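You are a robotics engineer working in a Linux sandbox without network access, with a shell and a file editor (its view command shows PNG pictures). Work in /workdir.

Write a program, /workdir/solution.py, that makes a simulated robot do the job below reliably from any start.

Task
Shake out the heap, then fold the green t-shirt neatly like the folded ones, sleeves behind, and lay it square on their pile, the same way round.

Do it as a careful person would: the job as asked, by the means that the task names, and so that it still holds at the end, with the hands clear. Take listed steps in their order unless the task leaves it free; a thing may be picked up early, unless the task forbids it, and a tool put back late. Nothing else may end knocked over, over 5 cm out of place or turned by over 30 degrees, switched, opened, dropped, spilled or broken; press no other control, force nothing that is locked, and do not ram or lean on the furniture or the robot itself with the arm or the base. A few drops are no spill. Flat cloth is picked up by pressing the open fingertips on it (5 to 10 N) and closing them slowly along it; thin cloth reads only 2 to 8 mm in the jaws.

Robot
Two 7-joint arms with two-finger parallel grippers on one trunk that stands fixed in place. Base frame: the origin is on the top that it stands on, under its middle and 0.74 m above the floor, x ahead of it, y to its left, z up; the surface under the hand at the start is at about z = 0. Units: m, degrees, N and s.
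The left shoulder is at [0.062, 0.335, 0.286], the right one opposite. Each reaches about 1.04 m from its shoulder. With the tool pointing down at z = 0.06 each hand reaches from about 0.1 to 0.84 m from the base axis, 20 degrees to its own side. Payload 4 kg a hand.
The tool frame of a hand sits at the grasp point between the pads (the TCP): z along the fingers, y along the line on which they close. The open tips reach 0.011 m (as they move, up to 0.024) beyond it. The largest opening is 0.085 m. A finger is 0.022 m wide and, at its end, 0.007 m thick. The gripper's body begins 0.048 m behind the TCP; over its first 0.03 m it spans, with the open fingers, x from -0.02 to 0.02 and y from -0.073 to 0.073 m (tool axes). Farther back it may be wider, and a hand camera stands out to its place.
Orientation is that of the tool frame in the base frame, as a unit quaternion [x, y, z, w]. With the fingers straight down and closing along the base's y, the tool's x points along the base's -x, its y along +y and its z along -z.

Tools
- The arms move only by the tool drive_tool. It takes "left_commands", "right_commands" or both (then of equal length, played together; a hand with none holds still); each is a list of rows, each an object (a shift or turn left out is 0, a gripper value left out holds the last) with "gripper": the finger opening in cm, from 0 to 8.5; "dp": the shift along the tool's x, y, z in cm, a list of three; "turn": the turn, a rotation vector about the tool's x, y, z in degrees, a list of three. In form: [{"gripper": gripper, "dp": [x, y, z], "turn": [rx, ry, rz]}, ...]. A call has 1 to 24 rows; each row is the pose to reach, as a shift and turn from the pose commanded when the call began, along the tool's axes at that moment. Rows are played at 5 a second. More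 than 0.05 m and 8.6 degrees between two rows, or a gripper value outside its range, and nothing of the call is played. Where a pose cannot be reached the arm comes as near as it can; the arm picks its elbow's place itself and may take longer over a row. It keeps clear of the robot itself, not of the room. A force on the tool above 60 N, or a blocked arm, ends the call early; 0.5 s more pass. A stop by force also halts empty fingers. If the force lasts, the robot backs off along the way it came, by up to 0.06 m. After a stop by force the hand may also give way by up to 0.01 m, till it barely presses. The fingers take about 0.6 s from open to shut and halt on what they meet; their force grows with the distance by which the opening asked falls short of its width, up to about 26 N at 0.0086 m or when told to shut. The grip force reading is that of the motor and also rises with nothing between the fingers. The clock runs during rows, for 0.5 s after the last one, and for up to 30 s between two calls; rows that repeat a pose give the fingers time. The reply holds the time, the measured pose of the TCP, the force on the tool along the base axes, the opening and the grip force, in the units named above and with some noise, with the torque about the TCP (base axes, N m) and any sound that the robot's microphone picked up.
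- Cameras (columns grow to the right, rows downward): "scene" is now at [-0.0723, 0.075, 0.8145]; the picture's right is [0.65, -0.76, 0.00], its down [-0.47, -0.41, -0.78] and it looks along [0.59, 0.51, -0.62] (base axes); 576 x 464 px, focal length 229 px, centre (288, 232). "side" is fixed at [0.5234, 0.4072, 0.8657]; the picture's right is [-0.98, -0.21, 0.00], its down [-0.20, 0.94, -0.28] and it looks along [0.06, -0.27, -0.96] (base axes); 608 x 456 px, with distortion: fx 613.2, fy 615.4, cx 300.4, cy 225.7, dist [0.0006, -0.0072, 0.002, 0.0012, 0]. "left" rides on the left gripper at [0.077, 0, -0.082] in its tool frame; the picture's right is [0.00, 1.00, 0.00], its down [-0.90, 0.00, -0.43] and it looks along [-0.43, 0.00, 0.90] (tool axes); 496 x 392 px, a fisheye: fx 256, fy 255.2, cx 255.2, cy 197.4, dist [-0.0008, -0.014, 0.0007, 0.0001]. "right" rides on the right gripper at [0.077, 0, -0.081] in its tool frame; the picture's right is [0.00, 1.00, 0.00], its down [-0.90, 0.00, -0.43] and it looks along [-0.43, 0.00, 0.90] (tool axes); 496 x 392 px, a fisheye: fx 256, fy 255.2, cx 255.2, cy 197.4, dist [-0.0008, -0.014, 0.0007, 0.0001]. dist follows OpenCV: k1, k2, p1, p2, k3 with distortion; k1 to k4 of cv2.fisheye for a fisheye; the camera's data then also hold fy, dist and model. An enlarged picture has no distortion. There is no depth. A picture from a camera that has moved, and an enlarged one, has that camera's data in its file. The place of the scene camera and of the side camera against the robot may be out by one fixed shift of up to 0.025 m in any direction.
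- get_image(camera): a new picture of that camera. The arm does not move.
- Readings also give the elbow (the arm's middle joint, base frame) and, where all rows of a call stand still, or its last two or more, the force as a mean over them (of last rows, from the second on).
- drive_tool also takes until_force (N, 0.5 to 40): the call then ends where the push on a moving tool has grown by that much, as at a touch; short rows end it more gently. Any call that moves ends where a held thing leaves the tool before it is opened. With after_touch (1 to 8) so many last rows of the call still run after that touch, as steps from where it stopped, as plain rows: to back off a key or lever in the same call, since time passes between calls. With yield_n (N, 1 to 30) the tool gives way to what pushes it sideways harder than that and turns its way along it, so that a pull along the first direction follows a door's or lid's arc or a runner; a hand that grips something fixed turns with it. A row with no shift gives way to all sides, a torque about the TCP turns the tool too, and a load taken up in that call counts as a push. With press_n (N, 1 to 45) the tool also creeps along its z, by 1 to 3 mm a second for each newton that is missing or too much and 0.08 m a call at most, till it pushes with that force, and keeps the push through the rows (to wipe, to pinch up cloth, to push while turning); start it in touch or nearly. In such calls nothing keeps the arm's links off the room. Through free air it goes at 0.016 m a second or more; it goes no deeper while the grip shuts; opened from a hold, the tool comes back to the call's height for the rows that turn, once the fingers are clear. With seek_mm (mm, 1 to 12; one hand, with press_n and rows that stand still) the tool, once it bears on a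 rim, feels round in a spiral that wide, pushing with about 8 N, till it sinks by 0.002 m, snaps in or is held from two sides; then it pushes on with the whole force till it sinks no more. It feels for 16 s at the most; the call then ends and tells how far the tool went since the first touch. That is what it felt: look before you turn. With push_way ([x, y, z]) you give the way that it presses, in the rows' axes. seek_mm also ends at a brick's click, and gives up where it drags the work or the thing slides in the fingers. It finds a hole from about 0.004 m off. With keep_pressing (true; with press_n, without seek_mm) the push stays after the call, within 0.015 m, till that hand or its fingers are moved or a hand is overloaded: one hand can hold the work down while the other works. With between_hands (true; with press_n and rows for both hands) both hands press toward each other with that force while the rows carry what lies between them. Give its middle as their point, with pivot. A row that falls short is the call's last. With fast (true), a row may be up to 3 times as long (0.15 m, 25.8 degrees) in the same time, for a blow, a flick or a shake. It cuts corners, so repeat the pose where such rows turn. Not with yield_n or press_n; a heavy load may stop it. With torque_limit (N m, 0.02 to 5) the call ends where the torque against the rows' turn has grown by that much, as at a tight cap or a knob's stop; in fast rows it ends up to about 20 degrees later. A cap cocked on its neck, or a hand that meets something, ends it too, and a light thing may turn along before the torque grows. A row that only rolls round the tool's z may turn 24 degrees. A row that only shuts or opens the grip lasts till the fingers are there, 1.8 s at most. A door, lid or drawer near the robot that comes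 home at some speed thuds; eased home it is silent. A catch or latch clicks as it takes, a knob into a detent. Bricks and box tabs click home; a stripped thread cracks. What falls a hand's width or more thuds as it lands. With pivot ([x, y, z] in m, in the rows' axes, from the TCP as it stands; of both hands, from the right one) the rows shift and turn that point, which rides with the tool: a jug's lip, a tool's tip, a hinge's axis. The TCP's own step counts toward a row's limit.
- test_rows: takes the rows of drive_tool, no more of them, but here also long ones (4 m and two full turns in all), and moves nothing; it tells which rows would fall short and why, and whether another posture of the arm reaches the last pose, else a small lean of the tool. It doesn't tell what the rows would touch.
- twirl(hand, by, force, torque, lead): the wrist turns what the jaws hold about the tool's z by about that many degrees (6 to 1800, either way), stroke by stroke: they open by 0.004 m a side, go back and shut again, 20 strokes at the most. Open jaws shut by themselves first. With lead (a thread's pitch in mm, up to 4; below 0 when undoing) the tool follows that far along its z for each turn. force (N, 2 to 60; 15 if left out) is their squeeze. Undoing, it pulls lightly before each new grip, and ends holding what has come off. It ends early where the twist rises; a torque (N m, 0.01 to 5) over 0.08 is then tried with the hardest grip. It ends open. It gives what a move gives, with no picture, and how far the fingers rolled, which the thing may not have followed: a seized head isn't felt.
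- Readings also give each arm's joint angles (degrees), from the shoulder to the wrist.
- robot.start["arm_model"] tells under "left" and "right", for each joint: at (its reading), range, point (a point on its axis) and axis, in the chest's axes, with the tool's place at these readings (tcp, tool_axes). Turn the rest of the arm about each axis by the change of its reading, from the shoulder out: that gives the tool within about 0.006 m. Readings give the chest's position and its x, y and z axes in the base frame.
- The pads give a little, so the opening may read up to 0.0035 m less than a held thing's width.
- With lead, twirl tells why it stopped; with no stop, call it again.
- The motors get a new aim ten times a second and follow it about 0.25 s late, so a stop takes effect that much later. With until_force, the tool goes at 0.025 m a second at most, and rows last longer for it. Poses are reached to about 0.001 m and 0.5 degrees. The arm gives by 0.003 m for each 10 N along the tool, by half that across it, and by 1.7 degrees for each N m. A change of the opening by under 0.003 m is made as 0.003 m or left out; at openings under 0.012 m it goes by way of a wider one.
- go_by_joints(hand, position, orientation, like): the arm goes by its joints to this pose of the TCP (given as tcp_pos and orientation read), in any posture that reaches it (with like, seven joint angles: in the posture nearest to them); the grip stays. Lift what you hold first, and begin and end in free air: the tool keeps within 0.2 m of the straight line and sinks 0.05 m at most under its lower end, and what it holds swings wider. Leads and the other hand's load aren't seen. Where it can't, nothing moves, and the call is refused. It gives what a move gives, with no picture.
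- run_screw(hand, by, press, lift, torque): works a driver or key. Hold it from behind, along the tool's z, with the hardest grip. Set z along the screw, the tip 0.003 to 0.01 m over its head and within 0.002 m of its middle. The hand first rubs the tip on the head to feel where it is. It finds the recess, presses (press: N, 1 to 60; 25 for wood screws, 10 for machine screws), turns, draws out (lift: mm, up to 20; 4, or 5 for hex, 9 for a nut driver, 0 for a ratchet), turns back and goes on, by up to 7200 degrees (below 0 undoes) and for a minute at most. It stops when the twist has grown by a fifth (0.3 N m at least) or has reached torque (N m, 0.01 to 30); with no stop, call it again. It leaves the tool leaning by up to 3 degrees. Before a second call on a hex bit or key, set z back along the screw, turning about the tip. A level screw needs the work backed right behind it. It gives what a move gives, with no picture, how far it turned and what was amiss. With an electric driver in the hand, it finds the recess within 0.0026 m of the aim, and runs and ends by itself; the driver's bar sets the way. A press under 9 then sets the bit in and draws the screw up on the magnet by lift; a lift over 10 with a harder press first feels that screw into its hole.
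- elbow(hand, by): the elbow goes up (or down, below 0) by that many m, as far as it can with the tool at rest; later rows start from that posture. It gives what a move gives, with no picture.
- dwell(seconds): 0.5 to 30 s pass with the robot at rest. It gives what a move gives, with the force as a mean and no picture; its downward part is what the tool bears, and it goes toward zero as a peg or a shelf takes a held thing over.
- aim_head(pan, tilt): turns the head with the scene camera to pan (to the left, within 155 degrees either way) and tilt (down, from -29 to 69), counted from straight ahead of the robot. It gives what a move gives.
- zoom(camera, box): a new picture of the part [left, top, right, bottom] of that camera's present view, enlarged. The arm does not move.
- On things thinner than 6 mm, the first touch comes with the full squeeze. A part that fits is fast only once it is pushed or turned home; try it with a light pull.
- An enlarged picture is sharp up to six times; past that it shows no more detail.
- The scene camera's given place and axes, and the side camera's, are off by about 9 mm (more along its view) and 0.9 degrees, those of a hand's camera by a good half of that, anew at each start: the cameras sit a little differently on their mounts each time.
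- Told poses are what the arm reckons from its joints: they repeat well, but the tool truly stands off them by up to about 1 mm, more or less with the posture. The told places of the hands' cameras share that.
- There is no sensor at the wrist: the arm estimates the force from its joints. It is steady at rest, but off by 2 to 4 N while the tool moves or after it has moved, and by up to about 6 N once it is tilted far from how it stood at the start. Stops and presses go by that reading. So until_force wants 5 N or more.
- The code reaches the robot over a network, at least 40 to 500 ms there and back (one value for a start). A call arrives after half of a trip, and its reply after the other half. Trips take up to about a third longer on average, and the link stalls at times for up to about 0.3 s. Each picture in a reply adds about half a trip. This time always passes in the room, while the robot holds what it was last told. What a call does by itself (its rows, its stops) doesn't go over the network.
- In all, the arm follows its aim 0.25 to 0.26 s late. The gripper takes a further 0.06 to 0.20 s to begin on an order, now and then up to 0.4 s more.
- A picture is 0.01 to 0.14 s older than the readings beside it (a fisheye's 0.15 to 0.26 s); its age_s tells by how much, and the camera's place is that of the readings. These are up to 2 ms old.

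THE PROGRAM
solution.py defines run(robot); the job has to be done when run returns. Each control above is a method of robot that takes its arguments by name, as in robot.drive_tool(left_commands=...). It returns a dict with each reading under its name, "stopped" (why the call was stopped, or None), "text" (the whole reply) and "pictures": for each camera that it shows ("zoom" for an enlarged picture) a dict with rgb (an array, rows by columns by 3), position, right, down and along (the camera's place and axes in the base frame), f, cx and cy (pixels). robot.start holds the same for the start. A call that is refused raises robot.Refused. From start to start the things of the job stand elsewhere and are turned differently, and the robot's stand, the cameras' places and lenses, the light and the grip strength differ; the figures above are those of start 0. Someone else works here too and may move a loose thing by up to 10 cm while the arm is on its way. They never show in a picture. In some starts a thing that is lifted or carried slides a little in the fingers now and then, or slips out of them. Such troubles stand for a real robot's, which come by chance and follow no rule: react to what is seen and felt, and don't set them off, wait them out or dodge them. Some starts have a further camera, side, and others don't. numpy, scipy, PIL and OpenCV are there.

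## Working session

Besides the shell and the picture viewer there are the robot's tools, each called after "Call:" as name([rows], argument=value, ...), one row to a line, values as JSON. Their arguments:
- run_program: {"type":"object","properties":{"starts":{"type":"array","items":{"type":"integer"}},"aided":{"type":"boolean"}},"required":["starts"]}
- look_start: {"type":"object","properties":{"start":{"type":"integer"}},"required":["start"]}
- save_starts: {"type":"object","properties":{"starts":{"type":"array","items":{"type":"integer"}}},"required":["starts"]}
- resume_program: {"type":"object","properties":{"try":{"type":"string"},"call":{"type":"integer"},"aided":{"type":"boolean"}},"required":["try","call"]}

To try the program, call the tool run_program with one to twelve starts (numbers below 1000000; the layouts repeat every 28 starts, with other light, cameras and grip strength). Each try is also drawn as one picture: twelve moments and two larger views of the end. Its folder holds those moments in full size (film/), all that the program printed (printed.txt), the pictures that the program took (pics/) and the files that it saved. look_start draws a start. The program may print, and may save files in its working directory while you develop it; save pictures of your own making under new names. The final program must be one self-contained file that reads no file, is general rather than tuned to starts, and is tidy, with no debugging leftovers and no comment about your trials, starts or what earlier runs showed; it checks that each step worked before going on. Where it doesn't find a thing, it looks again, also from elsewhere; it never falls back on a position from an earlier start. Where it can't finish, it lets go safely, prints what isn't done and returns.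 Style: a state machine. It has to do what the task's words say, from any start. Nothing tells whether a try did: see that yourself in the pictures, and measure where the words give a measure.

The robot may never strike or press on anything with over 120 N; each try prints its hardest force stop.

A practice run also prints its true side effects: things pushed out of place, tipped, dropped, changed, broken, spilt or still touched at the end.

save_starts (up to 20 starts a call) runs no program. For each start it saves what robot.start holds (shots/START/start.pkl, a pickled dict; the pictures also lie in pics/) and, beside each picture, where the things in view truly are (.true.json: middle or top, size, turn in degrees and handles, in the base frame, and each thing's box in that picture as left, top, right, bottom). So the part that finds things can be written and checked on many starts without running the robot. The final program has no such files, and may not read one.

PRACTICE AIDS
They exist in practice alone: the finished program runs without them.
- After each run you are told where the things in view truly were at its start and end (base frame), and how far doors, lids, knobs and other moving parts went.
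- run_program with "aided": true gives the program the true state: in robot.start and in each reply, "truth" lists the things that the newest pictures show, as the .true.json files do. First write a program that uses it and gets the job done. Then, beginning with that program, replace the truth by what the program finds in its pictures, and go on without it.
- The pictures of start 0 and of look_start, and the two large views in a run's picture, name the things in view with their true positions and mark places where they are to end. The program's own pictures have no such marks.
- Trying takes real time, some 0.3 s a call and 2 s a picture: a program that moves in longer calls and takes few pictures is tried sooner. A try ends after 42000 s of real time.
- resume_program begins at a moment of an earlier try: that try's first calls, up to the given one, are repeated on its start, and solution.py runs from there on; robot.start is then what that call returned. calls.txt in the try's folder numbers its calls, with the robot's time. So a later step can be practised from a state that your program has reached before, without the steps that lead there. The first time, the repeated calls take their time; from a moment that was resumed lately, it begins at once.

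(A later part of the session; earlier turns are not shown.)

```bash
cd /workdir && cat src/c_rig.py
```

```text
from b_cloth import *  #CUT
# ---------------------------------------------------------------- The arms

HANDS = ('left', 'right')
SIDE = {'left': 1.0, 'right': -1.0}
OTHER = {'left': 'right', 'right': 'left'}
SHOULDER_HEIGHT, UPPER_ARM, FOREARM, HAND_LENGTH, TCP_TO_TIP = 0.286, 0.421, 0.314, 0.333, 0.024
FINGERS_DOWN = Rot.from_quat([1, 0, 0, 0])
HOVER, WIDE_OPEN, MOST_TWIST = 0.16, 0.085, 160


def shoulder(hand):
    return np.array([0.06, 0.33 * SIDE[hand]])


def bearing(hand, xy):
    return angle_of(xy - shoulder(hand))


def facing(left, right):
    """The direction in which two hands face together."""
    return wrap(angle_of(left - right) - 90)


def pose(xy, z, heading, lean=(0.0, 0.0), grip=np.nan):
    """Place of the fingertips, direction of the tool's x, lean of the fingers from the vertical, opening."""
    return np.array([xy[0], xy[1], z, heading, lean[0], lean[1], grip], float)


def shifted(p, xy=(0.0, 0.0), z=0.0, grip=np.nan):
    return pose(p[:2] + xy, p[2] + z, p[3], p[4:6], grip)


def parked(hand):
    return pose(shoulder(hand) + 0.45 * unit(30 * SIDE[hand]), 0.28, 0.0)


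def orientation(p):
    return Rot.from_rotvec([p[5], -p[4], 0], degrees=True) * Rot.from_euler('z', p[3], degrees=True) * FINGERS_DOWN


def tcp_of(p):
    return p[:3] - orientation(p).apply([0, 0, TCP_TO_TIP])


def wrist_over(xy, lean):
    return xy - HAND_LENGTH * np.radians(lean) * np.sinc(norm(lean) / 180)[..., None]


def reach_margin(hand, xy, z, lean):
    """How much room the arm has, elbow up, with its fingertips at this place and lean."""
    wrist = wrist_over(xy, lean)
    arm, line = wrist - shoulder(hand), xy - shoulder(hand)
    r, h = norm(arm) + 1e-9, z + HAND_LENGTH * np.cos(np.radians(norm(lean))) - SHOULDER_HEIGHT
    d, rise = np.hypot(r, h), np.degrees(np.arctan2(h, r))

    def corner(near, far):
        return np.degrees(np.arccos(np.clip((near ** 2 + d * d - far ** 2) / (2 * near * d), -1, 1)))

    shoulder_bend = 90 - rise - corner(UPPER_ARM, FOREARM)
    wrist_bend = 90 + rise - corner(FOREARM, UPPER_ARM) - (lean * arm).sum(-1) / r
    body = [np.minimum(norm(p) - 0.17, norm(p - shoulder(OTHER[hand])) - 0.22) for p in np.broadcast_arrays(wrist, xy)]
    ahead = (arm * line).sum(-1) / (norm(line) + 1e-9)
    return np.minimum.reduce([0.727 - d, d - 0.25, ahead - 0.17, (114 - wrist_bend) * 0.004, (shoulder_bend + 5) * 0.002, *body])


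def least_lean(hand, xy, z, lean=(0.0, 0.0), most=56):
    """The lean with no more added along the arm than its reach asks for, and the room that is left then."""
    extra = np.array(sorted(np.arange(-16, most + 1, 2.0), key=abs))
    away = unit(bearing(hand, xy))
    rooms = reach_margin(hand, xy, z, np.multiply.outer(extra, away) + lean)
    best = (np.minimum(rooms, 0.012).T - 0.0001 * np.arange(len(extra))).T.argmax(0)
    return extra[best][..., None] * away + lean, rooms.max(0)


def within_reach(hand, xy, z, heading, lean=(0.0, 0.0), grip=np.nan):
    return pose(xy, z, heading, least_lean(hand, np.asarray(xy), z, lean)[0], grip)


def arms_apart(left, right):
    """The room between the two arms, seen from above; below zero where they would meet or cross."""
    gaps, crosses = [], []
    for hand, own, other in (('left', left, right), ('right', right, left)):
        arm, to = own - shoulder(hand), other - shoulder(hand)
        share = np.clip((arm * to).sum(-1) / (arm * arm).sum(-1), 0, 1)
        gaps.append(norm(to - share[..., None] * arm))
        crosses.append(SIDE[hand] * (arm[..., 0] * to[..., 1] - arm[..., 1] * to[..., 0]) > 0)
    return np.where(crosses[0] & crosses[1], -1, 1) * np.minimum(*gaps) - 0.1


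class Rig:
    """The robot's arms and cameras."""

    def __init__(self, robot):
        self.robot, self.last = robot, robot.start
        self.heading = {h: 0.0 for h in HANDS}
        self.fix = {}
        self.n = 0  #DBG

    def call(self, name, **args):
        t = time.time()  #DBG
        try:
            reply = getattr(self.robot, name)(**args)
        except self.robot.Refused as refusal:
            log('  refused', name, args if name != 'drive_tool' else '', refusal)  #DBG
            raise Failed(f'{name} was refused: {refusal}') from None
        if 'left_tcp_pos' in reply:
            self.last = reply
        self.n += 1  #DBG
        with open('log.jsonl', 'a') as f: f.write(json.dumps({'n': self.n, 'name': name, 'kw': args, 'real': time.time() - t, 'rep': {k: v for k, v in reply.items() if k != 'pictures'}}, default=str) + '\n')  #DBG
        log('  #%d %s real %.0f clock %s %s' % (self.n, name, time.time() - t, reply.get('clock'), reply.get('stopped') or ''), {k: v for k, v in args.items() if 'commands' not in k and name == 'drive_tool'} or '')  #DBG
        [log('       ', h[0], len(args.get(h + '_commands', [])), reply[h + '_tcp_pos'], 'F', reply[h + '_force'], 'w', reply[h + '_grip_width'], reply[h + '_finger_force'], [int(a) for a in reply[h + '_joint angles']]) for h in HANDS if h + '_commands' in args or args.get('hand') == h]  #DBG
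        return reply

    def tcp(self, hand):
        return np.array(self.last[hand + '_tcp_pos'], float)

    def turn_of(self, hand):
        return Rot.from_quat(self.last[hand + '_orientation'])

    def opening(self, hand):
        return self.last[hand + '_grip_width']

    def pose(self, hand):
        turn = self.turn_of(hand)
        z = turn.apply([0, 0, 1])
        lean = math.degrees(math.acos(np.clip(-z[2], -1, 1))) * unit(angle_of(z))
        x = (Rot.from_rotvec([-lean[1], lean[0], 0], degrees=True) * turn).apply([1, 0, 0])
        self.heading[hand] += wrap(angle_of(x) - self.heading[hand])
        tip = self.tcp(hand) + TCP_TO_TIP * z
        return pose(tip, tip[2], self.heading[hand], lean)

    def off(self, hand, p):
        """How far a hand is from a pose, ten degrees counting as about 0.02 m."""
        return norm(tcp_of(p) - self.tcp(hand)) + 0.1 * (orientation(p).inv() * self.turn_of(hand)).magnitude()

    def play(self, rows, **options):
        """Play equally long lists of poses, one for each row; returns why it stopped, if it did."""
        count = len(next(iter(rows.values())))
        size = math.ceil(count / math.ceil(count / 24))
        for first in range(0, count, size):
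            part, commands = {h: poses[first:first + size] for h, poses in rows.items()}, {}
            for hand, poses in part.items():
                back, origin = self.turn_of(hand).inv(), self.tcp(hand)
                commands[hand + '_commands'] = [
                    {'dp': (back.apply(tcp_of(p) - origin) * 100).tolist(),
                     'turn': (back * orientation(p)).as_rotvec(degrees=True).tolist(),
                     **({} if np.isnan(p[6]) else {'gripper': float(p[6] * 100)})} for p in poses]
            stopped = self.call('drive_tool', **commands, **options)['stopped']
            for hand, poses in part.items():
                self.heading[hand] = min(poses, key=lambda p: self.off(hand, p))[3]
                if self.off(hand, poses[-1]) > 0.025 and 'press_n' not in options:
                    stopped = stopped or f'the {hand} arm fell short'
            if stopped:
                return stopped
        return None

    def rows(self, goals, speed, rest=0):
        """Rows that take the hands through their goals together, at this speed in m/s."""
        goals = {h: np.atleast_2d(g) for h, g in goals.items()}
        now, rows = {h: self.pose(h) for h in goals}, {h: [] for h in goals}
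        step, turn = speed / 5, 22.0 if speed > 0.23 else 7.6
        for k in range(max(len(g) for g in goals.values())):
            aim = {h: g[min(k, len(g) - 1)] for h, g in goals.items()}
            count = max(max(norm(aim[h][:3] - now[h][:3]) / step, norm(aim[h][3:6] - now[h][3:6]) / turn, 0.5) for h in goals)
            for share, h in itertools.product(np.linspace(0, 1, math.ceil(count) + 1)[1:], goals):
                rows[h].append(np.append(now[h][:6] + share * (aim[h][:6] - now[h][:6]), aim[h][6]))
            now = aim
        return {h: r + r[-1:] * rest for h, r in rows.items()}

    def move(self, goals, speed=0.22, rest=0):
        stopped = self.play(self.rows(goals, speed, rest), fast=speed > 0.23)
        if stopped:
            raise Failed(stopped)

    def feel(self, goals, force):
        """Go slowly to the goals, or till a hand meets this force."""
        self.play(self.rows(goals, 0.05), until_force=force)

    def travel(self, goals):
        """Take empty hands to their goals one after the other, elbows up and the last joints inside their range."""
        low = {h: p for h, p in ((h, self.pose(h)) for h in HANDS) if p[2] < HOVER - 0.01}
        if low:
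            self.move({h: [within_reach(h, p[:2], z, p[3], p[4:6], grip) for z, grip in ((HOVER - 0.01, np.nan), (HOVER, WIDE_OPEN))]
                       for h, p in low.items()}, 0.4)
        for hand, goal in goals.items():
            if self.off(hand, goal) > 0.005:
                side, az = SIDE[hand], float(bearing(hand, wrist_over(goal[:2], goal[4:6])))
                try:
                    self.call('go_by_joints', hand=hand, position=tcp_of(goal).tolist(),
                              orientation=orientation(goal).as_quat().tolist(),
                              like=[-az * side, 25, 0, 85, 0, 70, float(wrap(az - goal[3]) * side)])
                except Failed:
                    self.move({hand: goal})
                self.heading[hand] = goal[3]
                if self.off(hand, goal) > 0.025:
                    raise Failed(f'the {hand} arm did not arrive')

    def picture(self, camera):
        return View(self.call('get_image', camera=camera)['pictures'][camera], self.fix.get(camera))

    def mount(self, hand):
        """The place and axes of a hand's camera in the tool's frame."""
        start = self.robot.start
        view, tool = View(start['pictures'][hand]), Rot.from_quat(start[hand + '_orientation']).as_matrix()
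        return tool.T @ (view.at - start[hand + '_tcp_pos']), tool.T @ view.axes

    def close_up(self, hand, centre, half):
        """An enlarged picture of a round patch of the table."""
        (offset, axes), tool = self.mount(hand), self.turn_of(hand).as_matrix()
        view = View({**self.robot.start['pictures'][hand], 'position': self.tcp(hand) + tool @ offset,
                     **dict(zip(('right', 'down', 'along'), (tool @ axes).T))})
        uv = view.pixels(centre + half * unit(np.arange(0, 360, 30)), 0.02)
        box = np.clip([uv.min(0), uv.max(0)], 0, view.rgb.shape[1::-1]).ravel().round().astype(int).tolist()
        return View(self.call('zoom', camera=hand, box=box)['pictures']['zoom'], self.fix.get(hand))

    def view_pose(self, hand, target, height, rolls=(0, 45, -45, 90, -90, 130, -130), aside=(0.0, 0.0)):
        """A pose from which the hand's camera looks as steeply as it can on the target, clear of the fingers."""
        az, options = bearing(hand, target), []
        eye_in_tool = self.mount(hand)[0] - [0, 0, TCP_TO_TIP]
        for slant, roll in itertools.product(np.arange(-30, 46, 3), rolls):
            eye = target + aside - height * math.tan(math.radians(slant)) * unit(az)
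            ray = math.degrees(math.atan2(norm(target - eye), height)) * unit(angle_of(target - eye))
            p = pose((0, 0), 0, az + roll, ray + 7 * unit(az + roll))
            p[:3] = np.append(eye, height) - orientation(p).apply(eye_in_tool)
            room = min(reach_margin(hand, p[:2], p[2], p[4:6]), 0.015)
            options.append((abs(slant) + 0.06 * abs(roll) - 3000 * room, p))
        return min(options, key=lambda o: o[0])[1]
```

```bash
cd /workdir && cat src/d_plan.py
```

```text
from c_rig import *  #CUT
# ---------------------------------------------------------------- Where to work

SPOTS = Grid((0.08, -0.6), (0.8, 0.66), 0.015).xy.reshape(-1, 2)
FEET = (((0.0, 0.0), 0.08), (shoulder('left'), 0.06), (shoulder('right'), 0.06))
LEVELS = {'upright': (0.0, 0), 'low': (0.02, 20), 'middle': (0.22, 36), 'high': (0.45, 50)}
EDGE_LEANS = np.array([0, 6, -6, 12, -12, 18, -18, 24, -24])
LEAN_APART, RIM_LEAN = 12.0, 12.0


def patch(*rows):
    """Points across a shape that is given as (y, half width) rows."""
    return np.array([(x, y) for y, half in rows for x in np.linspace(-half, half, 7)])


HUNG_BY_TIPS = patch((0, 0.2), (0.07, 0.18), (0.14, 0.17), (0.21, 0.17), (0.29, 0.17))
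LYING_OPEN = patch((-0.02, 0.17), (0.07, 0.17), (0.15, 0.165), (0.23, 0.205), (0.305, 0.255), (0.37, 0.14), (0.42, 0.06))


def pinch_rooms(hand, xy, inward, base=0.0, z=0.0):
    """The arm's room for a pinch across an edge, at each lean along that edge."""
    shape = (-1,) + (1,) * (np.ndim(xy) - 1)
    leans = np.multiply.outer(EDGE_LEANS.reshape(shape), unit(inward + 90)) + base
    return np.minimum(reach_margin(hand, xy, z, leans), 0.04 - 0.0012 * np.abs(EDGE_LEANS).reshape(shape))


def pair_room(left, right):
    """The room of the two hands at two bites."""
    return min(pinch_rooms('left', left.at, left.inward).max(), pinch_rooms('right', right.at, right.inward).max(),
               arms_apart(left.at, right.at))


@functools.lru_cache(maxsize=None)
def reach_map(hand, level):
    if level in LEVELS:
        return least_lean(hand, ROOM.xy, LEVELS[level][0], most=LEVELS[level][1])[1]
    return pinch_rooms(hand, ROOM.xy, level).max(0)


def reach(hand, xy, level):
    """The room of a hand at a named level, or in a pinch whose level is the direction in which it closes."""
    return ROOM.read(reach_map(hand, level if level in LEVELS else round(level / 10) % 18 * 10), xy)


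def both_reach(*stations):
    """The least room of the two hands over stations (level, left, right)."""
    return np.minimum.reduce([room for level, a, b in stations
                              for room in (reach('left', a, level), reach('right', b, level), arms_apart(a, b))])


def either_way(*stations):
    return np.maximum(both_reach(*stations), both_reach(*[(level, b, a) for level, a, b in stations]))


def fold_room(hem):
    """The room of the hands in all the folds of a shirt that lies open."""
    def at(x, y):
        return hem.world((x, y))
    sides = [either_way((hem.up + 90, at(s * 0.155, 0.015), at(s * 0.235, 0.32)), ('low', at(s * 0.03, 0.015), at(-s * 0.05, 0.32)))
             for s in (-1, 1)]
    half = both_reach(*[(level, at(-0.072, y), at(0.072, y)) for level, y in ((hem.up, 0), (hem.up, 0.2), ('low', 0.39))])
    return np.minimum.reduce([*sides, half])


def turn_over_room(pile, left, right):
    """The room of two hands that lay a pack, taken at these places, on the pile; and their lean as they let go."""
    aim = wrap(pile.up + 180)
    rooms, twists = [], [facing(left, right) - bearing(h, xy) + 0 * norm(pile.origin) for h, xy in zip(HANDS, (left, right))]
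    for y, z in ((0.22, 0.24), (0.07, 0.12), (-0.08, 0.012)):
        tips = [pile.world((SIDE[h] * 0.074, y)) for h in HANDS]
        leans, room = zip(*[least_lean(h, xy, PILE_TOP + z, LEAN_APART * unit(aim - 90 * SIDE[h])) for h, xy in zip(HANDS, tips)])
        rooms += [*room, arms_apart(*tips), arms_apart(*map(wrist_over, tips, leans)) - 0.04]
        twists += [aim - bearing(h, xy) for h, xy in zip(HANDS, tips)]
    twist = np.minimum(*[np.abs(np.array(twists) + quarter).max(0) for quarter in (-90, 90)])
    return np.minimum.reduce([*rooms, (MOST_TWIST - twist) * 0.002]), np.maximum(*map(norm, leans))


def rim_grip(tray):
    """Where the fingertips go on the tray's rim, in the middle of the side by the collars, and their lean."""
    return tray.world((0, TRAY_SIZE[1] / 2 - 0.004)), RIM_LEAN * unit(tray.up + 180)


def rating(hands, cloth):
    """Room for the hands and for the cloth as one figure, in which any lack counts heavily."""
    lack = np.minimum(2 * hands, 0) + np.minimum(cloth, 0)
    return np.minimum(2 * hands, 0.04) + np.minimum(cloth, 0.03) + 3 * lack + 0.05 * (hands + cloth)


def best_spot(score):
    """The best score for a lay toward the robot, and the frame at which that lay ends."""
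    found = []
    for up in range(-110, 111, 5):
        value = score(Frame(SPOTS, up)) - 0.00005 * abs(up)
        found.append((value.max(), Frame(SPOTS[value.argmax()], up)))
    return max(found, key=lambda f: f[0])


class Bench:
    """The table with the robot's feet and the tray on it."""

    def __init__(self, table, tray):
        self.tray = tray
        self.on_table = ROOM.depth(ROOM.fill(table))
        self.off_feet = np.minimum.reduce([norm(ROOM.xy - foot) - radius for foot, radius in FEET])
        self.off_tray = -ROOM.depth(ROOM.fill(tray.world(rectangle(TRAY_SIZE))))
        self.free = np.minimum.reduce([self.on_table, self.off_feet, self.off_tray])

    def room(self, xy):
        return ROOM.read(self.free, xy)

    def floor(self, xy):
        """The height of what lies under the cloth at this place."""
        beyond = np.abs(self.tray.local(xy))
        return PILE_TOP if (beyond < np.array(PILE_SIZE) / 2 + 0.005).all() else TRAY_TOP * (beyond < np.array(TRAY_SIZE) / 2).all()

    def lay_room(self, end, span, hang, shape):
        """The room of the hands and of the cloth in a lay that ends at y = 0."""
        x, at = span / 2, end.world
        hands = both_reach(*[(level, at((-x, y)), at((x, y))) for level, y in (('low', 0), ('middle', hang / 2), ('high', hang + 0.06))])
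        clear = [ROOM.read(self.off_tray, at((s * x, y))) - 0.07 for s in (-1, 1) for y in (-0.03, 0.03, 0.09)]
        return np.minimum.reduce([hands, *clear]), np.minimum.reduce([self.room(at(p)) for p in shape])

    def drag_target(self, bites):
        """Which hand drags which of two bites where, so that both hands reach them after; and where the other ends."""
        found = []
        for (bite, rest), hand in itertools.product((bites, bites[::-1]), HANDS):
            gap = norm(SPOTS - rest.at)
            trailing = SPOTS + (rest.at - SPOTS) * np.minimum(1, 0.34 / (gap + 1e-6))[:, None]
            hands = np.minimum(either_way(('upright', SPOTS, trailing)) - 0.03, reach(hand, SPOTS, 'low'))
            cloth = np.minimum.reduce([self.room(SPOTS) - 0.05, self.room((SPOTS + trailing) / 2) - 0.06, self.room(trailing)])
            value = rating(np.minimum(hands, reach(hand, bite.at, bite.inward)), cloth)
            value -= 0.08 * norm(SPOTS - bite.at) + 0.5 * np.maximum(0.27 - gap, 0)
            found.append((value.max(), hand, bite, SPOTS[value.argmax()], trailing[value.argmax()]))
        log('DRAG', max(f[0] for f in found))  #DBG
        return max(found, key=lambda f: f[0])[1:]

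    def tray_target(self, hand, pack, left, right):
        """Where this hand should draw the tray so that both hands can lay the pack on it."""
        clear = np.minimum(self.off_feet - 0.015, -ROOM.depth(ROOM.fill(pack.points)) - 0.025)
        rim, found = trace(rectangle(TRAY_SIZE), 0.04), []
        near = SPOTS[norm(SPOTS - self.tray.origin) < 0.4]
        for turn in range(-120, 121, 10):
            rooms = []
            for share in np.linspace(0.2, 1, 5):
                tray = self.tray.toward(Frame(near, self.tray.up + turn), share)
                xy, lean = rim_grip(tray)
                rooms += [ROOM.read(self.on_table, tray.origin) - 0.11, reach_margin(hand, xy, 0.0, lean) - 0.005,
                          *[ROOM.read(clear, tray.world(p)) for p in rim]]
            spots = near[np.minimum.reduce(rooms) > 0]
            if len(spots):
                room, lean = turn_over_room(Frame(spots, self.tray.up + turn), left, right)
                value = 10 * np.minimum(room, 0.012) - 0.001 * lean - 0.03 * norm(spots - self.tray.origin) - 0.0001 * abs(turn)
                found.append((value.max(), Frame(spots[value.argmax()], self.tray.up + turn)))
        return max(found, key=lambda f: f[0], default=(0, self.tray))[1]
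```

```bash
cd /workdir && cat src/e_hands.py
```

```text
from d_plan import *  #CUT
# ---------------------------------------------------------------- Handling cloth

class Bite:
    """A pinch across an edge: one finger lands `deep` inside it, the other beside it."""

    def __init__(self, edge, inward, deep, thick=0.0, floor=0.0):
        self.inward, self.thick, self.floor, self.opening = inward, thick, floor, deep + 0.011
        self.grip = edge + deep * unit(inward)
        self.at = self.grip - self.opening / 2 * unit(inward)


def shared_out(bites):
    """The hands for one or two bites."""
    if len(bites) == 1:
        return {max(HANDS, key=lambda h: pinch_rooms(h, bites[0].at, bites[0].inward).max()): bites[0]}
    order = max((bites, bites[::-1]), key=lambda b: pair_room(*b) + 0.1 * arms_apart(b[0].at, b[1].at))
    return dict(zip(HANDS, order))


def leans_apart(places):
    """Two hands that work close together lean away from each other."""
    if len(places) == 1:
        return {h: np.zeros(2) for h in places}
    gap = places['right'] - places['left']
    return {h: SIDE[h] * LEAN_APART * np.clip((0.32 - norm(gap)) / 0.07, 0, 1) * unit(angle_of(gap)) for h in HANDS}


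def headings_for(bites, stations):
    """Wrist headings for the bites that last through the stations (places, turn), the cameras not facing each other."""
    options = {}
    for hand, bite in bites.items():
        options[hand] = []
        for heading in wrap(bite.inward + 90) + np.arange(-360, 361, 180):
            twist = max(abs(heading + turn - bearing(hand, at[hand])) for at, turn in [({hand: bite.at}, 0), *stations])
            gap = bites[OTHER[hand]].at - bite.at if len(bites) > 1 else np.ones(2)
            options[hand].append((twist + 30 * max(twist - MOST_TWIST, 0), norm(gap) < 0.25 and gap @ unit(heading) > 0, heading))
    best = min(itertools.product(*options.values()), key=lambda c: sum(o[0] for o in c) + 100 * sum(o[1] for o in c) ** 4)
    log('headings', best)  #DBG
    return {h: o[2] for h, o in zip(options, best)}


class Hands:
    """Pinching, folding and letting go of cloth, and sliding the tray."""

    def __init__(self, rig):
        self.rig, self.taken = rig, {}

    def come_down(self, low, above):
        """Bring the hands over these poses and down to a height above them; an idle hand is parked."""
        rig = self.rig
        goals = {h: within_reach(h, low[h][:2], HOVER + 0.01, low[h][3], low[h][4:6]) if h in low else parked(h) for h in HANDS}
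        rig.travel({h: goals[h] for h in sorted(HANDS, key=lambda h: (h in low, -rig.off(h, parked(h))))})
        rig.move({h: within_reach(h, p[:2], p[2] + above, p[3], p[4:6], p[6]) for h, p in low.items()})

    def touch_down(self, low):
        self.rig.feel(low, 12)
        if any(self.rig.pose(h)[2] > p[2] + 0.012 for h, p in low.items()):
            raise Failed('something is in the way of the fingers')

    def pinch(self, bites, headings, outline):
        """Press the open fingertips on the cloth and close them along it."""
        rig, low, apart = self.rig, {}, leans_apart({h: b.at for h, b in bites.items()})
        for hand, bite in bites.items():
            lean = apart[hand] + math.degrees(bite.thick / bite.opening) * unit(bite.inward)
            rooms = pinch_rooms(hand, bite.at, bite.inward, lean, bite.floor)
            if rooms.max() < -0.012:
                raise Failed(f'the cloth is out of the {hand} arm\'s reach')
            lean = lean + EDGE_LEANS[rooms.argmax()] * unit(bite.inward + 90)
            low[hand] = pose(bite.at, bite.floor + 0.006 + bite.thick + 0.0002 * norm(lean), headings[hand], lean, bite.opening)
            log('pinch', hand, low[hand], rooms.max())  #DBG
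        self.come_down(low, 0.05)
        if not all(outline.still_at(rig.picture(h), b.at) for h, b in bites.items()):
            raise Failed('the shirt has been moved')
        self.touch_down(low)
        self.taken = {h: rig.pose(h) for h in bites}
        stopped = rig.play({h: [p] * 3 + [shifted(p, grip=0.0)] for h, p in self.taken.items()}, press_n=7)
        if stopped:
            raise Failed(stopped)
        self.check_hold()

    def check_hold(self):
        for hand in self.taken:
            if self.rig.opening(hand) < 0.001:
                raise Failed(f'the {hand} hand holds no cloth')

    def let_go(self, way=0.0, sweep=0.0):
        """Open, brush the edge on in the way it travelled, and rise."""
        rig, paths = self.rig, {}
        for hand in self.taken:
            p = rig.pose(hand)
            paths[hand] = [shifted(p, grip=min(rig.opening(hand) + 0.022, WIDE_OPEN)), shifted(p),
                           *[within_reach(hand, p[:2] + far * unit(way), p[2] + up, p[3], p[4:6])
                             for far, up in ((sweep, 0), (sweep + 0.008, 0.04))]]
        rig.move(paths, 0.1)
        self.taken = {}

    def put_back(self):
        """Lower what the hands still hold to where they took it, and let go."""
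        rig = self.rig
        if self.taken:
            now = {h: rig.pose(h) for h in self.taken}
            if any(norm(now[h][:3] - p[:3]) > 0.03 for h, p in self.taken.items()):
                over = {h: within_reach(h, p[:2], p[2] + 0.05, p[3], p[4:6]) for h, p in self.taken.items()}
                rig.play(rig.rows({h: [shifted(now[h], z=max(0.08 - now[h][2], 0)), over[h]] for h in now}, 0.15))
                rig.feel({h: shifted(rig.pose(h), z=p[2] + 0.005 - rig.pose(h)[2]) for h, p in self.taken.items()}, 12)
            self.let_go()

    def fold(self, bites, outline, line, across, heights, sweep, widen=0.0):
        """Turn the held edge over the line through the point `line`, in the direction `across`."""
        way = unit(across)
        radius = {h: (line - b.grip) @ way for h, b in bites.items()}
        middle = np.mean([b.at for b in bites.values()], 0)
        ends = {h: b.grip + (2 * radius[h] - 0.01 - b.opening / 4) * way + widen * unit(angle_of(b.at - middle))
                for h, b in bites.items()}
        headings, apart = headings_for(bites, [(ends, 0)]), leans_apart(ends)
        self.pinch(bites, headings, outline)
        path = {h: [] for h in bites}
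        for share in np.linspace(0, 1, math.ceil(max(6, 3 * max(radius.values()) / 0.034)) + 1)[1:]:
            along, rise = (1 - math.cos(math.pi * share)) / 2, math.sin(math.pi * share)
            for h, b in bites.items():
                z = 0.004 + along * (heights[h] - 0.004) + 0.8 * radius[h] * rise
                lean = along * apart[h] + (1 - along) * self.taken[h][4:6]
                path[h].append(within_reach(h, b.at + along * (ends[h] - b.at), z, headings[h], lean))
        self.rig.move(path, rest=1)
        self.let_go(across, sweep)

    def slide_tray(self, hand, tray, goal):
        """Take the tray by its rim and slide it along the table."""
        rig, turn = self.rig, wrap(goal.up - tray.up)
        rim = Bite(tray.world((0, TRAY_SIZE[1] / 2)), tray.up + 180, 0.018)
        heading = headings_for({hand: rim}, [({hand: rim_grip(goal)[0]}, turn)])[hand]
        path = []
        for share in np.linspace(0, 1, 9):
            xy, lean = rim_grip(tray.toward(goal, share))
            path.append(pose(xy, 0.005, heading + share * turn, lean))
        self.come_down({hand: shifted(path[0], grip=rim.opening)}, 0.065)
        self.touch_down({hand: path[0]})
        rig.move({hand: [path[0], shifted(path[0], grip=0.0), path[0]]}, 0.05)
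        try:
            if rig.opening(hand) < 0.002:
                raise Failed('the fingers missed the rim of the tray')
            stopped = rig.play(rig.rows({hand: path[1:]}, 0.05, rest=1), until_force=20)
            if stopped:
                raise Failed(stopped)
        finally:
            p = rig.pose(hand)
            rig.move({hand: [shifted(p, grip=rim.opening), shifted(p), shifted(p, -0.1 * np.radians(p[4:6]), 0.1)]}, 0.12)


class Carry:
    """Two hands that hold one edge and move as one, to lay the cloth so that they end at y = 0 of the frame `end`.

    Their state is the place and height of their middle, the direction in which they face and their distance.
    The cloth hangs by `hang` and is drawn along by `drag` once it lies; `sign` is the left hand's side in `end`.
    """

    def __init__(self, hands, bites, outline, end, sign, span, hang, drag=0.04, floor=0.0):
        self.hands, self.rig = hands, hands.rig
        self.end, self.sign, self.span, self.hang, self.drag, self.floor = end, sign, span, hang, drag, floor
        left, right = bites['left'], bites['right']
        self.now = np.array([*(left.at + right.at) / 2, max(left.floor, right.floor), facing(left.at, right.at), norm(left.at - right.at)])
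        self.body = unit(left.inward) + unit(right.inward)
        stations = [self.state(0, 0), self.top()]
        headings = headings_for(bites, [(self.places(s), s[3] - self.now[3]) for s in stations])
        self.offset = {h: headings[h] - self.now[3] for h in HANDS}
        hands.pinch(bites, headings, outline)

    def state(self, y, z):
        return np.array([*self.end.world((0, y)), self.floor + z, wrap(self.end.up + 90 + 90 * self.sign), self.span])

    def top(self):
        return self.state(self.hang + self.drag + 0.02, self.hang + 0.04)

    def places(self, state):
        return {h: state[:2] + SIDE[h] * state[4] / 2 * unit(state[3] + 90) for h in HANDS}

    def poses(self, states, step=0.036):
        path = {h: [] for h in HANDS}
        for state in states:
            change = state - self.now
            count = max(1, math.ceil(max((norm(change[:3]) + abs(change[4]) / 2) / step, abs(change[3]) / 6)))
            for s in np.linspace(self.now, state, count + 1)[1:]:
                places = self.places(s)
                for h, lean in leans_apart(places).items():
                    path[h].append(within_reach(h, places[h], s[2], self.offset[h] + s[3], lean))
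            self.now = state
        return path

    def lift(self):
        clear, top = self.now + [0, 0, 0.04, 0, 0], self.top()
        free = self.now + [*(0.15 * self.hang * self.body), 0, 0, 0]
        free += 0.3 * (top - free)
        free[2] = top[2] - 0.03
        self.rig.move(self.poses([clear, free, top]), rest=1)
        self.hands.check_hold()

    def stretch(self, most):
        """Draw the hands apart till the cloth is taut."""
        self.rig.feel({h: path[-1] for h, path in self.poses([np.append(self.now[:4], most)], 1.0).items()}, 5)
        self.hands.check_hold()
        self.span = self.now[4] = norm(self.rig.pose('left')[:2] - self.rig.pose('right')[:2]) - 0.015
        log('SPAN', self.span)  #DBG

    def shake(self):
        top = self.now
        self.rig.move(self.poses([top - [0, 0, 0.07, 0, 0], top] * 3, 0.1), 0.7, rest=1)
        self.hands.check_hold()

    def lay(self, height, sweep=0.0):
        states = [self.state(self.hang + self.drag, self.hang + 0.005), self.state(self.drag, height + 0.008), self.state(0, height)]
        self.rig.move(self.poses(states), rest=1)
        self.hands.let_go(self.end.up + 180, sweep)
```

```bash
cd /workdir && cat src/f_job.py
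```

```text
from e_hands import *  #CUT
# ---------------------------------------------------------------- The job

LOOKOUTS = np.array([(0.42, 0.38), (0.55, 0.25), (0.3, 0.6)])
FOLD_HALF, PINCH_DRAG = 0.09, 0.016
MOST_TRIES = {'survey': 3, 'fetch': 6, 'shake_out': 7, 'spread': 9, 'fold_side': 10, 'fold_hem': 5,
              'fetch_tray': 5, 'stack': 6, 'return_tray': 6}
MOST_TROUBLES = 12


class Job:
    """The state machine. A state does one step and returns the next state.

    The `inspect` states look at what the last step left and choose the next one; after any trouble
    the hands put down what they hold and the last of them looks again.
    """

    def __init__(self, robot):
        self.rig = Rig(robot)
        self.hands = Hands(self.rig)
        self.tries, self.check = collections.Counter(), self.survey
        self.eye = self.table = self.bench = None
        self.tray = self.tray_home = self.pile_on_tray = None
        self.where = self.outline = self.shirt = self.axis = self.pack = None
        self.held_at, self.folded, self.turned_over = [], set(), False
        self.deeper, self.lay_error = 0.0, np.zeros(3)
        self.undone = 'the shirt is not folded and not on the pile'
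        self.v = variants(self)  #DBG

    def run(self):
        state = self.survey
        while state:
            name = state.__name__
            self.tries[name] += 1
            log('STATE', name, self.rig.last['clock'])  #DBG
            if self.tries[name] > MOST_TRIES.get(name, 60) or self.tries['troubles'] > MOST_TROUBLES:
                break
            try:
                state = state()
            except Failed as trouble:
                print(f'{name}: {trouble}')
                log('FAILED', name, trouble)  #DBG
                self.tries['troubles'] += 1
                self.deeper = min(self.deeper + 0.005, 0.012) if self.hands.taken else self.deeper
                self.attempt(self.hands.put_back)
                state = self.check
            state = self.v.cut(name, state)  #DBG
        if self.tray_home and self.tray_is_away():
            self.attempt(self.return_tray)
            self.undone = '; '.join(filter(None, (self.undone, 'the tray may not be back in its place')))
        self.attempt(lambda: self.rig.travel({h: parked(h) for h in HANDS}))
        print(f'Not done: {self.undone}.' if self.undone else 'The shirt lies folded on the pile.')
        print('clock', self.rig.last['clock'], {k: v for k, v in self.tries.items() if k in MOST_TRIES})  #DBG

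    def attempt(self, step):
        """Try a step; if it fails, open the hands where they are."""
        try:
            step()
        except Failed as trouble:
            print(trouble)
            log('FAILED attempt', trouble)  #DBG
            self.hands.taken = {}
            self.rig.play({h: [shifted(self.rig.pose(h), grip=0.04)] for h in HANDS})

    # Looking

    def look_round(self, turn):
        """Pictures of the whole table from the head and from both hands."""
        rig, spot = self.rig, LOOKOUTS[turn % len(LOOKOUTS)]
        views = [rig.picture('scene')]
        rig.travel({h: rig.view_pose(h, spot * [1, SIDE[h]], 0.6) for h in sorted(HANDS, key=lambda h: -SIDE[h] * rig.tcp(h)[1])})
        return views + [rig.picture(camera) for camera in ('scene', *HANDS)]

    def look_at(self, place, half, height, **how):
        rig, other = self.rig, OTHER[self.eye]
        rig.travel({other: parked(other), self.eye: rig.view_pose(self.eye, place, height, **how)})
        return rig.close_up(self.eye, place, half)

    def see_shirt(self, half=0.3, z=0.004):
        for turn in range(4):
            self.outline = Outline.of_shirt(self.look_at(self.where, half, 0.52 + 0.03 * turn), self.where, z)
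            log('LOOK', self.check.__name__, 'call', self.rig.n, 'area', self.outline.area, self.outline.whole)  #DBG
            place = self.outline.centre if self.outline.area > 0.004 else find_green(self.look_round(turn))
            self.where, half = self.where if place is None else place, 0.36
            if self.outline.whole:
                return self.outline
        raise Failed('the shirt is not in sight as a whole')

    def place_tray(self, tray):
        self.tray = tray.moved(turn=180 * (abs(wrap(tray.up - self.tray.up)) > 90))
        self.bench = self.table is not None and Bench(self.table, self.tray)

    def see_tray(self):
        """Look at the tray from above and, where the pile's top shirt shows, note how that lies on it."""
        for turn in range(4):
            view = self.look_at(self.tray.origin, 0.25 + 0.05 * turn, 0.48 + 0.04 * turn)
            fit, tray = fit_tray(view)
            log('TRAY call', self.rig.n, fit, tray.origin, tray.up)  #DBG
            if fit > 0.6:
                shift = norm(tray.origin - self.tray.origin)
                self.place_tray(tray)
                if shift < 0.05:
                    break
            elif turn:
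                self.place_tray(max(map(find_tray, self.look_round(turn)), key=lambda f: f[0])[1])
        else:
            raise Failed('the tray is not in sight')
        fit, pile = find_pile(view, self.tray.origin)
        log('PILE', fit, pile and np.array(self.tray.offset_to(pile)))  #DBG
        if fit > 0.8 or (fit > 0.65 and not self.pile_on_tray):
            self.tray.up += 180 * (abs(wrap(pile.up - self.tray.up)) > 90)
            self.pile_on_tray = self.tray.offset_to(pile)
        return view

    def glance_at_tray(self):
        """Follow the tray if it has been moved; returns whether it shows from where the hand is."""
        fit, tray = fit_tray(self.rig.picture(self.eye))
        log('GLANCE call', self.rig.n, fit, self.tray.local(tray.origin), wrap(2 * (tray.up - self.tray.up)) / 2)  #DBG
        if fit > 0.6 and norm(tray.origin - self.tray.origin) > 0.015:
            self.place_tray(tray)
        return fit > 0.6

    def pile(self):
        return self.tray.moved(*self.pile_on_tray)

    def tray_is_away(self):
        x, y, turn = self.tray_home.offset_to(self.tray)
        return math.hypot(x, y) > 0.015 or abs(turn) > 6

    def survey(self):
        views = self.look_round(self.tries['survey'] - 1)
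        self.tray = max(map(find_tray, views), key=lambda f: f[0])[1]
        self.where = find_green(views)
        self.eye = 'left' if self.tray.origin[1] > 0 else 'right'
        views.append(self.see_tray())
        if self.where is None or not self.pile_on_tray:
            raise Failed('the green shirt or the pile is not in sight')
        self.table = find_table(views, [self.tray.origin, self.where], self.tray.up)
        self.place_tray(self.tray)
        log('TABLE', self.table.ravel(), 'green', self.where)  #DBG
        self.rig.call('aim_head', pan=float(np.clip(angle_of(self.tray.origin) * 0.5, -30, 35)), tilt=52)  #DBG
        return self.inspect

    def calibrate(self):
        """Look at the shirt with the wrist turned both ways, to find how the camera truly sits."""
        az, pics = bearing(self.eye, self.where), [self.outline.view.pic]
        for roll in (-110, 110):
            view = self.look_at(self.where, 0.33, 0.52, rolls=(roll,), aside=0.05 * unit(az + roll))
            if Outline.of_shirt(view, self.where, 0.004).whole:
                pics.append(view.pic)
        self.rig.fix[self.eye] = camera_fix(pics, 0.005)
        self.see_tray()
        return self.inspect

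    # Opening the shirt out

    def inspect(self):
        self.check, self.folded, self.turned_over = self.inspect, set(), False
        self.undone = 'the shirt is not folded and not on the pile'
        self.shirt = shirt = Shirt(self.see_shirt())
        if not self.glance_at_tray():
            self.see_tray()
        if self.bench.room(self.where) < -0.05 and norm(self.where - self.tray.origin) < 0.15:
            return self.fetch
        if self.tray_home:
            return self.return_tray
        if not (self.held_at and shirt.shows_hem):
            return self.shake_out if pair_room(*self.tip_bites().values()) > 0.004 else self.fetch
        if self.eye not in self.rig.fix:
            return self.calibrate
        if shirt.lies_open and not shirt.face_up:
            bites = [shared_out(self.side_bites(shirt.axis, side)) for side in (-1, 1)]
            room = min(fold_room(shirt.axis), *[self.bench.room(b.at) for pair in bites for b in pair.values()])
            log('ready', shirt.smooth, 'room', room, fold_room(shirt.axis))  #DBG
            self.tries['open'] += 1
            if (shirt.smooth and room > 0) or self.tries['open'] > 2:
                self.axis = shirt.axis
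                return self.fold_side
        return self.spread

    def tip_bites(self):
        """Two tips of the crumpled shirt, other than the two by which it was last shaken."""
        pairs = self.outline.tips()
        new = [p for p in pairs if not self.held_at or max(norm(self.held_at[-1] - tip).min() for tip, _ in p) > 0.09]
        return shared_out([Bite(tip, inward, 0.04, floor=self.bench.floor(tip + 0.04 * unit(inward))) for tip, inward in (new or pairs)[0]])

    def fetch(self):
        """Drag the shirt by one tip to where both hands reach it."""
        hand, bite, to, trailing = self.bench.drag_target(list(self.tip_bites().values()))
        turn = wrap(angle_of(trailing - to) - bite.inward)
        heading = headings_for({hand: bite}, [({hand: to}, turn)])[hand]
        self.hands.pinch({hand: bite}, {hand: heading}, self.outline)
        self.rig.move({hand: [within_reach(hand, xy, z, heading + share * turn)
                              for xy, z, share in ((bite.at, 0.065, 0), (to, 0.065, 1), (to, 0.01, 1))]}, 0.2)
        self.hands.let_go(angle_of(to - trailing))
        self.where = (to + trailing) / 2
        self.v.expect(Frame(to, angle_of(trailing - to)).world(mirrored([(0, -0.02), (0.08, norm(trailing - to) / 2), (0, norm(trailing - to) + 0.02)])))  #DBG
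        return self.inspect

    def shake_out(self):
        """Lift the shirt by two tips, draw it taut, shake it and lay it down."""
        bites, hang = self.tip_bites(), 0.36 if self.held_at else 0.29

        def score(end):
            hands, cloth = self.bench.lay_room(end, 0.44, hang, HUNG_BY_TIPS * [1, hang / 0.29])
            hem = either_way((end.up, end.world((0.15, hang)), end.world((-0.15, hang))))
            return rating(np.minimum(hands, hem - 0.01), cloth - 0.02)

        value, end = best_spot(score)
        log('PLAN shake', value, end.origin, end.up)  #DBG
        if value < -0.1:
            raise Failed('there is no room to shake the shirt out')
        carry = Carry(self.hands, bites, self.outline, end, -1, min(0.3, norm(bites['left'].at - bites['right'].at) + 0.1), hang)
        carry.lift()
        carry.stretch(0.47)
        carry.shake()
        carry.lay(0.01)
        self.where = end.world((0, hang / 2))
        self.held_at.append(end.world([(-carry.span / 2, 0), (carry.span / 2, 0)]))
        self.v.expect(end.world(mirrored([(0, 0.29), (0.161, 0.29), (0.155, 0.05), (0.21, 0.03), (0.2, -0.01), (0, 0)])), self.v.start % 3 == 0)  #DBG
        return self.inspect

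    def corner_bites(self, foot, inset, deep, thick=0.0):
        """Bites across the edge at y = 0 of the frame, near its two corners, by their side."""
        bites = {}
        for side in (-1, 1):
            x = self.outline.side(foot, side, 0.015, 0.04) - side * inset
            edge = foot.world((x, self.outline.foot(foot, x)))
            bites[side] = Bite(edge, foot.up, deep + self.deeper, thick, self.bench.floor(edge + deep * unit(foot.up)))
        return bites

    def spread(self):
        """Lift the shirt by its hem, shake it and lay it open; which hand takes which corner decides which face is up.

        Where the hands can't take the corners so that it lands face down, it is laid crosswise, where they can.
        """
        corners = self.corner_bites(self.shirt.hem, 0.014, 0.024)
        rooms = {side: pair_room(corners[side], corners[-side]) for side in (-1, 1)}
        wanted = {True: 1, False: -1, None: max(rooms, key=rooms.get)}[self.shirt.face_up]
        if max(rooms.values()) < -0.004:
            return self.fetch
        final = rooms[wanted] > -0.004
        side, span = wanted if final else -wanted, norm(corners[1].at - corners[-1].at) + 0.004

        def score(end):
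            hands, cloth = self.bench.lay_room(end, span, 0.41, LYING_OPEN)
            if final:
                return rating(np.minimum(hands, fold_room(end.moved(0, -0.02))), cloth)
            a, b = end.world((0.15, -0.01)), end.world((-0.15, -0.01))
            return rating(np.minimum(hands, both_reach((end.up, a, b), (end.up, b, a)) - 0.015),
                          np.minimum.reduce([cloth + 0.05, self.bench.room(a) - 0.03, self.bench.room(b) - 0.03]))

        value, end = best_spot(score)
        log('PLAN', 'final' if final else 'swap', value, end.origin, end.up, 'side', side, 'span', span, 'rooms', np.array(self.bench.lay_room(end, span, 0.41, LYING_OPEN)), fold_room(end.moved(0, -0.02)))  #DBG
        if value < -0.2:
            raise Failed('there is no room to spread the shirt')
        carry = Carry(self.hands, {'left': corners[side], 'right': corners[-side]}, self.outline, end, -1, span, 0.41)
        carry.lift()
        carry.shake()
        carry.lay(0.008, self.v.spread_sweep)
        self.where = end.world((0, 0.2))
        self.v.expect(end.moved(0, -0.02).world(FLAT), flip=side > 0, open=True)  #DBG
        return self.inspect

    # Folding

    def side_bites(self, axis, side):
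        """Bites at the hem's corner and at the sleeve on one side, as far as they still stick out."""
        outline, length, across = self.outline, self.shirt.length, axis.up + 90 * side
        x = outline.side(axis, side, 0.015, 0.04)
        local = axis.local(outline.points)
        local = local[(local[:, 1] > length - 0.2) & (local[:, 1] < length - 0.04)]
        tip = local[(side * local[:, 0] + 0.25 * local[:, 1]).argmax()] if len(local) else (0.0, 0.0)
        edges = ((x, outline.foot(axis, x - side * 0.02) + 0.014), 0.025), ((tip[0], tip[1] - 0.004), 0.034)
        return [Bite(axis.world(edge), across, deep + self.deeper) for edge, deep in edges if side * edge[0] > FOLD_HALF + 0.035]

    def fold_side(self):
        """Fold one side with its sleeve onto the back."""
        self.check, axis = self.inspect_strip, self.axis
        sides = [s for s in (-1, 1) if self.side_bites(axis, s)]
        side = max(sides, key=lambda s: (s in self.folded, axis.world((s, 0))[0]))
        bites, half = shared_out(self.side_bites(axis, side)), FOLD_HALF
        if len(sides) == 1:
            half -= np.clip(0.6 * (abs(self.outline.side(axis, -side, 0.05, 0.36)) - PILE_SIZE[0] / 2), -0.008, 0.008)
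        heights = {h: 0.009 if axis.local(b.at)[1] < 0.1 else 0.014 for h, b in bites.items()}
        log('FOLD side', side, 'half', half, {h: axis.local(b.grip) for h, b in bites.items()})  #DBG
        self.hands.fold(bites, self.outline, axis.world((side * half, 0)), axis.up + 90 * side, heights, self.v.side_sweep)
        self.folded.add(side)
        self.axis = axis.moved(side * PINCH_DRAG)
        self.v.expect(self.axis.world(np.clip(FLAT, [-0.094 if -1 in self.folded else -1, -1], [0.094 if 1 in self.folded else 1, 1])))  #DBG
        return self.inspect_strip

    def inspect_strip(self):
        self.check, outline, length = self.inspect_strip, self.see_shirt(), self.shirt.length
        neck = NECK_LINE + [0, length]
        unfolded = np.isin(np.sign(HEM_LINE[:, 0]), list(self.folded), invert=True)
        was = self.axis  #DBG
        self.axis = axis = outline.settle(self.axis, np.vstack([neck, HEM_LINE[unfolded | (np.abs(HEM_LINE[:, 0]) < 0.06)]]), 0.004)
        steps = np.linspace(0.04, length - 0.06, 12)
        widths = outline.ends(axis, 0, 1, steps) - outline.ends(axis, 0, -1, steps)
        log('STRIP shift', np.array(was.offset_to(axis)), 'neck', outline.match(axis, neck, 0.008), 'edges', np.array([outline.ends(axis, 0, s, steps) for s in (-1, 1)]), 'widths', widths)  #DBG
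        if outline.match(axis, neck, 0.008) < 0.5 or abs(outline.foot(axis, 0.0, 0.05)) > 0.04:
            return self.inspect
        if any(self.side_bites(axis, side) for side in (-1, 1)):
            return self.fold_side
        if np.abs(widths - PILE_SIZE[0]).max() > 0.04 and self.tries['shake_out'] < 3:
            return self.inspect
        self.axis = outline.centred(axis, 0.04, length - 0.06)
        return self.fold_hem

    def fold_hem(self):
        """Fold the hem up to the shoulders."""
        axis, length = self.axis, self.shirt.length
        corners = self.corner_bites(axis, 0.016, 0.027, thick=0.003)
        line = axis.world((0, length - PILE_SIZE[1] - 0.01))
        self.hands.fold({'left': corners[-1], 'right': corners[1]}, self.outline, line, axis.up,
                        {h: 0.02 for h in HANDS}, 0.03, widen=self.v.hem_widen)
        self.where = axis.world((0, length - PILE_SIZE[1] / 2 - PINCH_DRAG))
        self.v.expect(Frame(self.where, axis.up).world(PILE_LINE))  #DBG
        return self.inspect_pack

    # Stacking

    def pack_bites(self):
        """Bites at the folded edge, for hands that will lay the shirt face up."""
        corners = self.corner_bites(self.pack.fold, 0.02, self.v.pack_deep, thick=0.005)
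        side = 1 if self.turned_over else -1
        return {'left': corners[side], 'right': corners[-side]}

    def inspect_pack(self):
        self.check, self.undone = self.inspect_pack, 'the folded shirt is not on the pile'
        self.see_tray()
        self.pack = pack = Pack(self.see_shirt(0.22, 0.012), self.axis.up)
        if pack.length > 0.33 or (max(pack.misfit, pack.stray) > 0.035 and self.tries['shake_out'] < 3):
            return self.inspect
        room, lean = turn_over_room(self.pile(), *[b.at for b in self.pack_bites().values()])
        log('DIRECT room', room, 'lean', lean)  #DBG
        return self.stack if room > 0 and (lean < 26 or self.tray_home) else self.fetch_tray

    def fetch_tray(self):
        """Draw the tray to where both hands reach over the pile."""
        places = [b.at for b in self.pack_bites().values()]
        goal = self.bench.tray_target(self.eye, self.outline, *places)
        log('PLAN tray', goal.origin, goal.up, np.array(self.tray.offset_to(goal)), np.array(turn_over_room(goal, *places)))  #DBG
        if turn_over_room(goal, *places)[0] < 0:
            return self.stack
        self.tray_home = self.tray_home or self.tray
        self.hands.slide_tray(self.eye, self.tray, goal)
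        self.place_tray(goal)
        self.v.tray(goal)  #DBG
        return self.inspect_pack

    def stack(self):
        """Lift the pack by its folded edge and lay it, collar first and face up, on the pile."""
        self.v.next_lay()  #DBG
        bites, tab = self.pack_bites(), self.v.pack_deep + self.deeper

        def end():
            return self.pile().moved(*-self.lay_error).moved(0, tab + 0.003 - self.pack.length / 2)

        span = norm(bites['left'].at - bites['right'].at) + self.v.pack_widen
        carry = Carry(self.hands, bites, self.outline, end(), 1, span, self.pack.length - tab, self.v.pack_drag, PILE_TOP)
        carry.lift()
        self.rig.picture('scene')  #DBG
        self.glance_at_tray()
        carry.end = end()
        carry.lay(self.v.pack_height, self.v.pack_sweep)
        self.turned_over = True
        self.v.expect(self.pile().world(PILE_LINE))  #DBG
        return self.inspect_stack

    def inspect_stack(self):
        self.check, self.undone = self.inspect_stack, 'the shirt does not lie neatly on the pile'
        self.outline = Outline.of_shirt(self.see_tray(), self.tray.origin, PILE_TOP + 0.012)
        log('LOOK inspect_stack call', self.rig.n)  #DBG
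        self.where = self.outline.centre
        if not self.outline.whole:
            return self.inspect
        self.pack = pack = Pack(self.outline, self.pile().up)
        error = np.array(self.pile().offset_to(pack.middle))
        beyond = np.abs(error[:2]) + np.abs([pack.width, pack.length] - np.array(PILE_SIZE)) / 2 + 0.1 * np.radians(abs(error[2]))
        log('STACK error', error, 'beyond', beyond, 'lay_error', self.lay_error)  #DBG
        neat = beyond.max() < 0.018 and pack.misfit < 0.023 and pack.stray < 0.015
        self.undone = None if neat else self.undone
        within = not self.tries['return_tray'] and self.tries['stack'] < 3
        if within and (not neat or self.v.again()):
            self.lay_error += 0.6 * np.clip(error, [-0.02, -0.02, -6], [0.02, 0.02, 6])
            return self.stack
        return self.return_tray if self.tray_home and self.tray_is_away() else None

    def return_tray(self):
        """Slide the tray back to where it stood."""
        if self.tray_is_away():
            self.hands.slide_tray(self.eye, self.tray, self.tray_home)
            self.place_tray(self.tray_home)
            self.v.tray(self.tray_home)  #DBG
        else:
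            self.tray_home = None
        return self.check


def run(robot):
    Job(robot).run()
```

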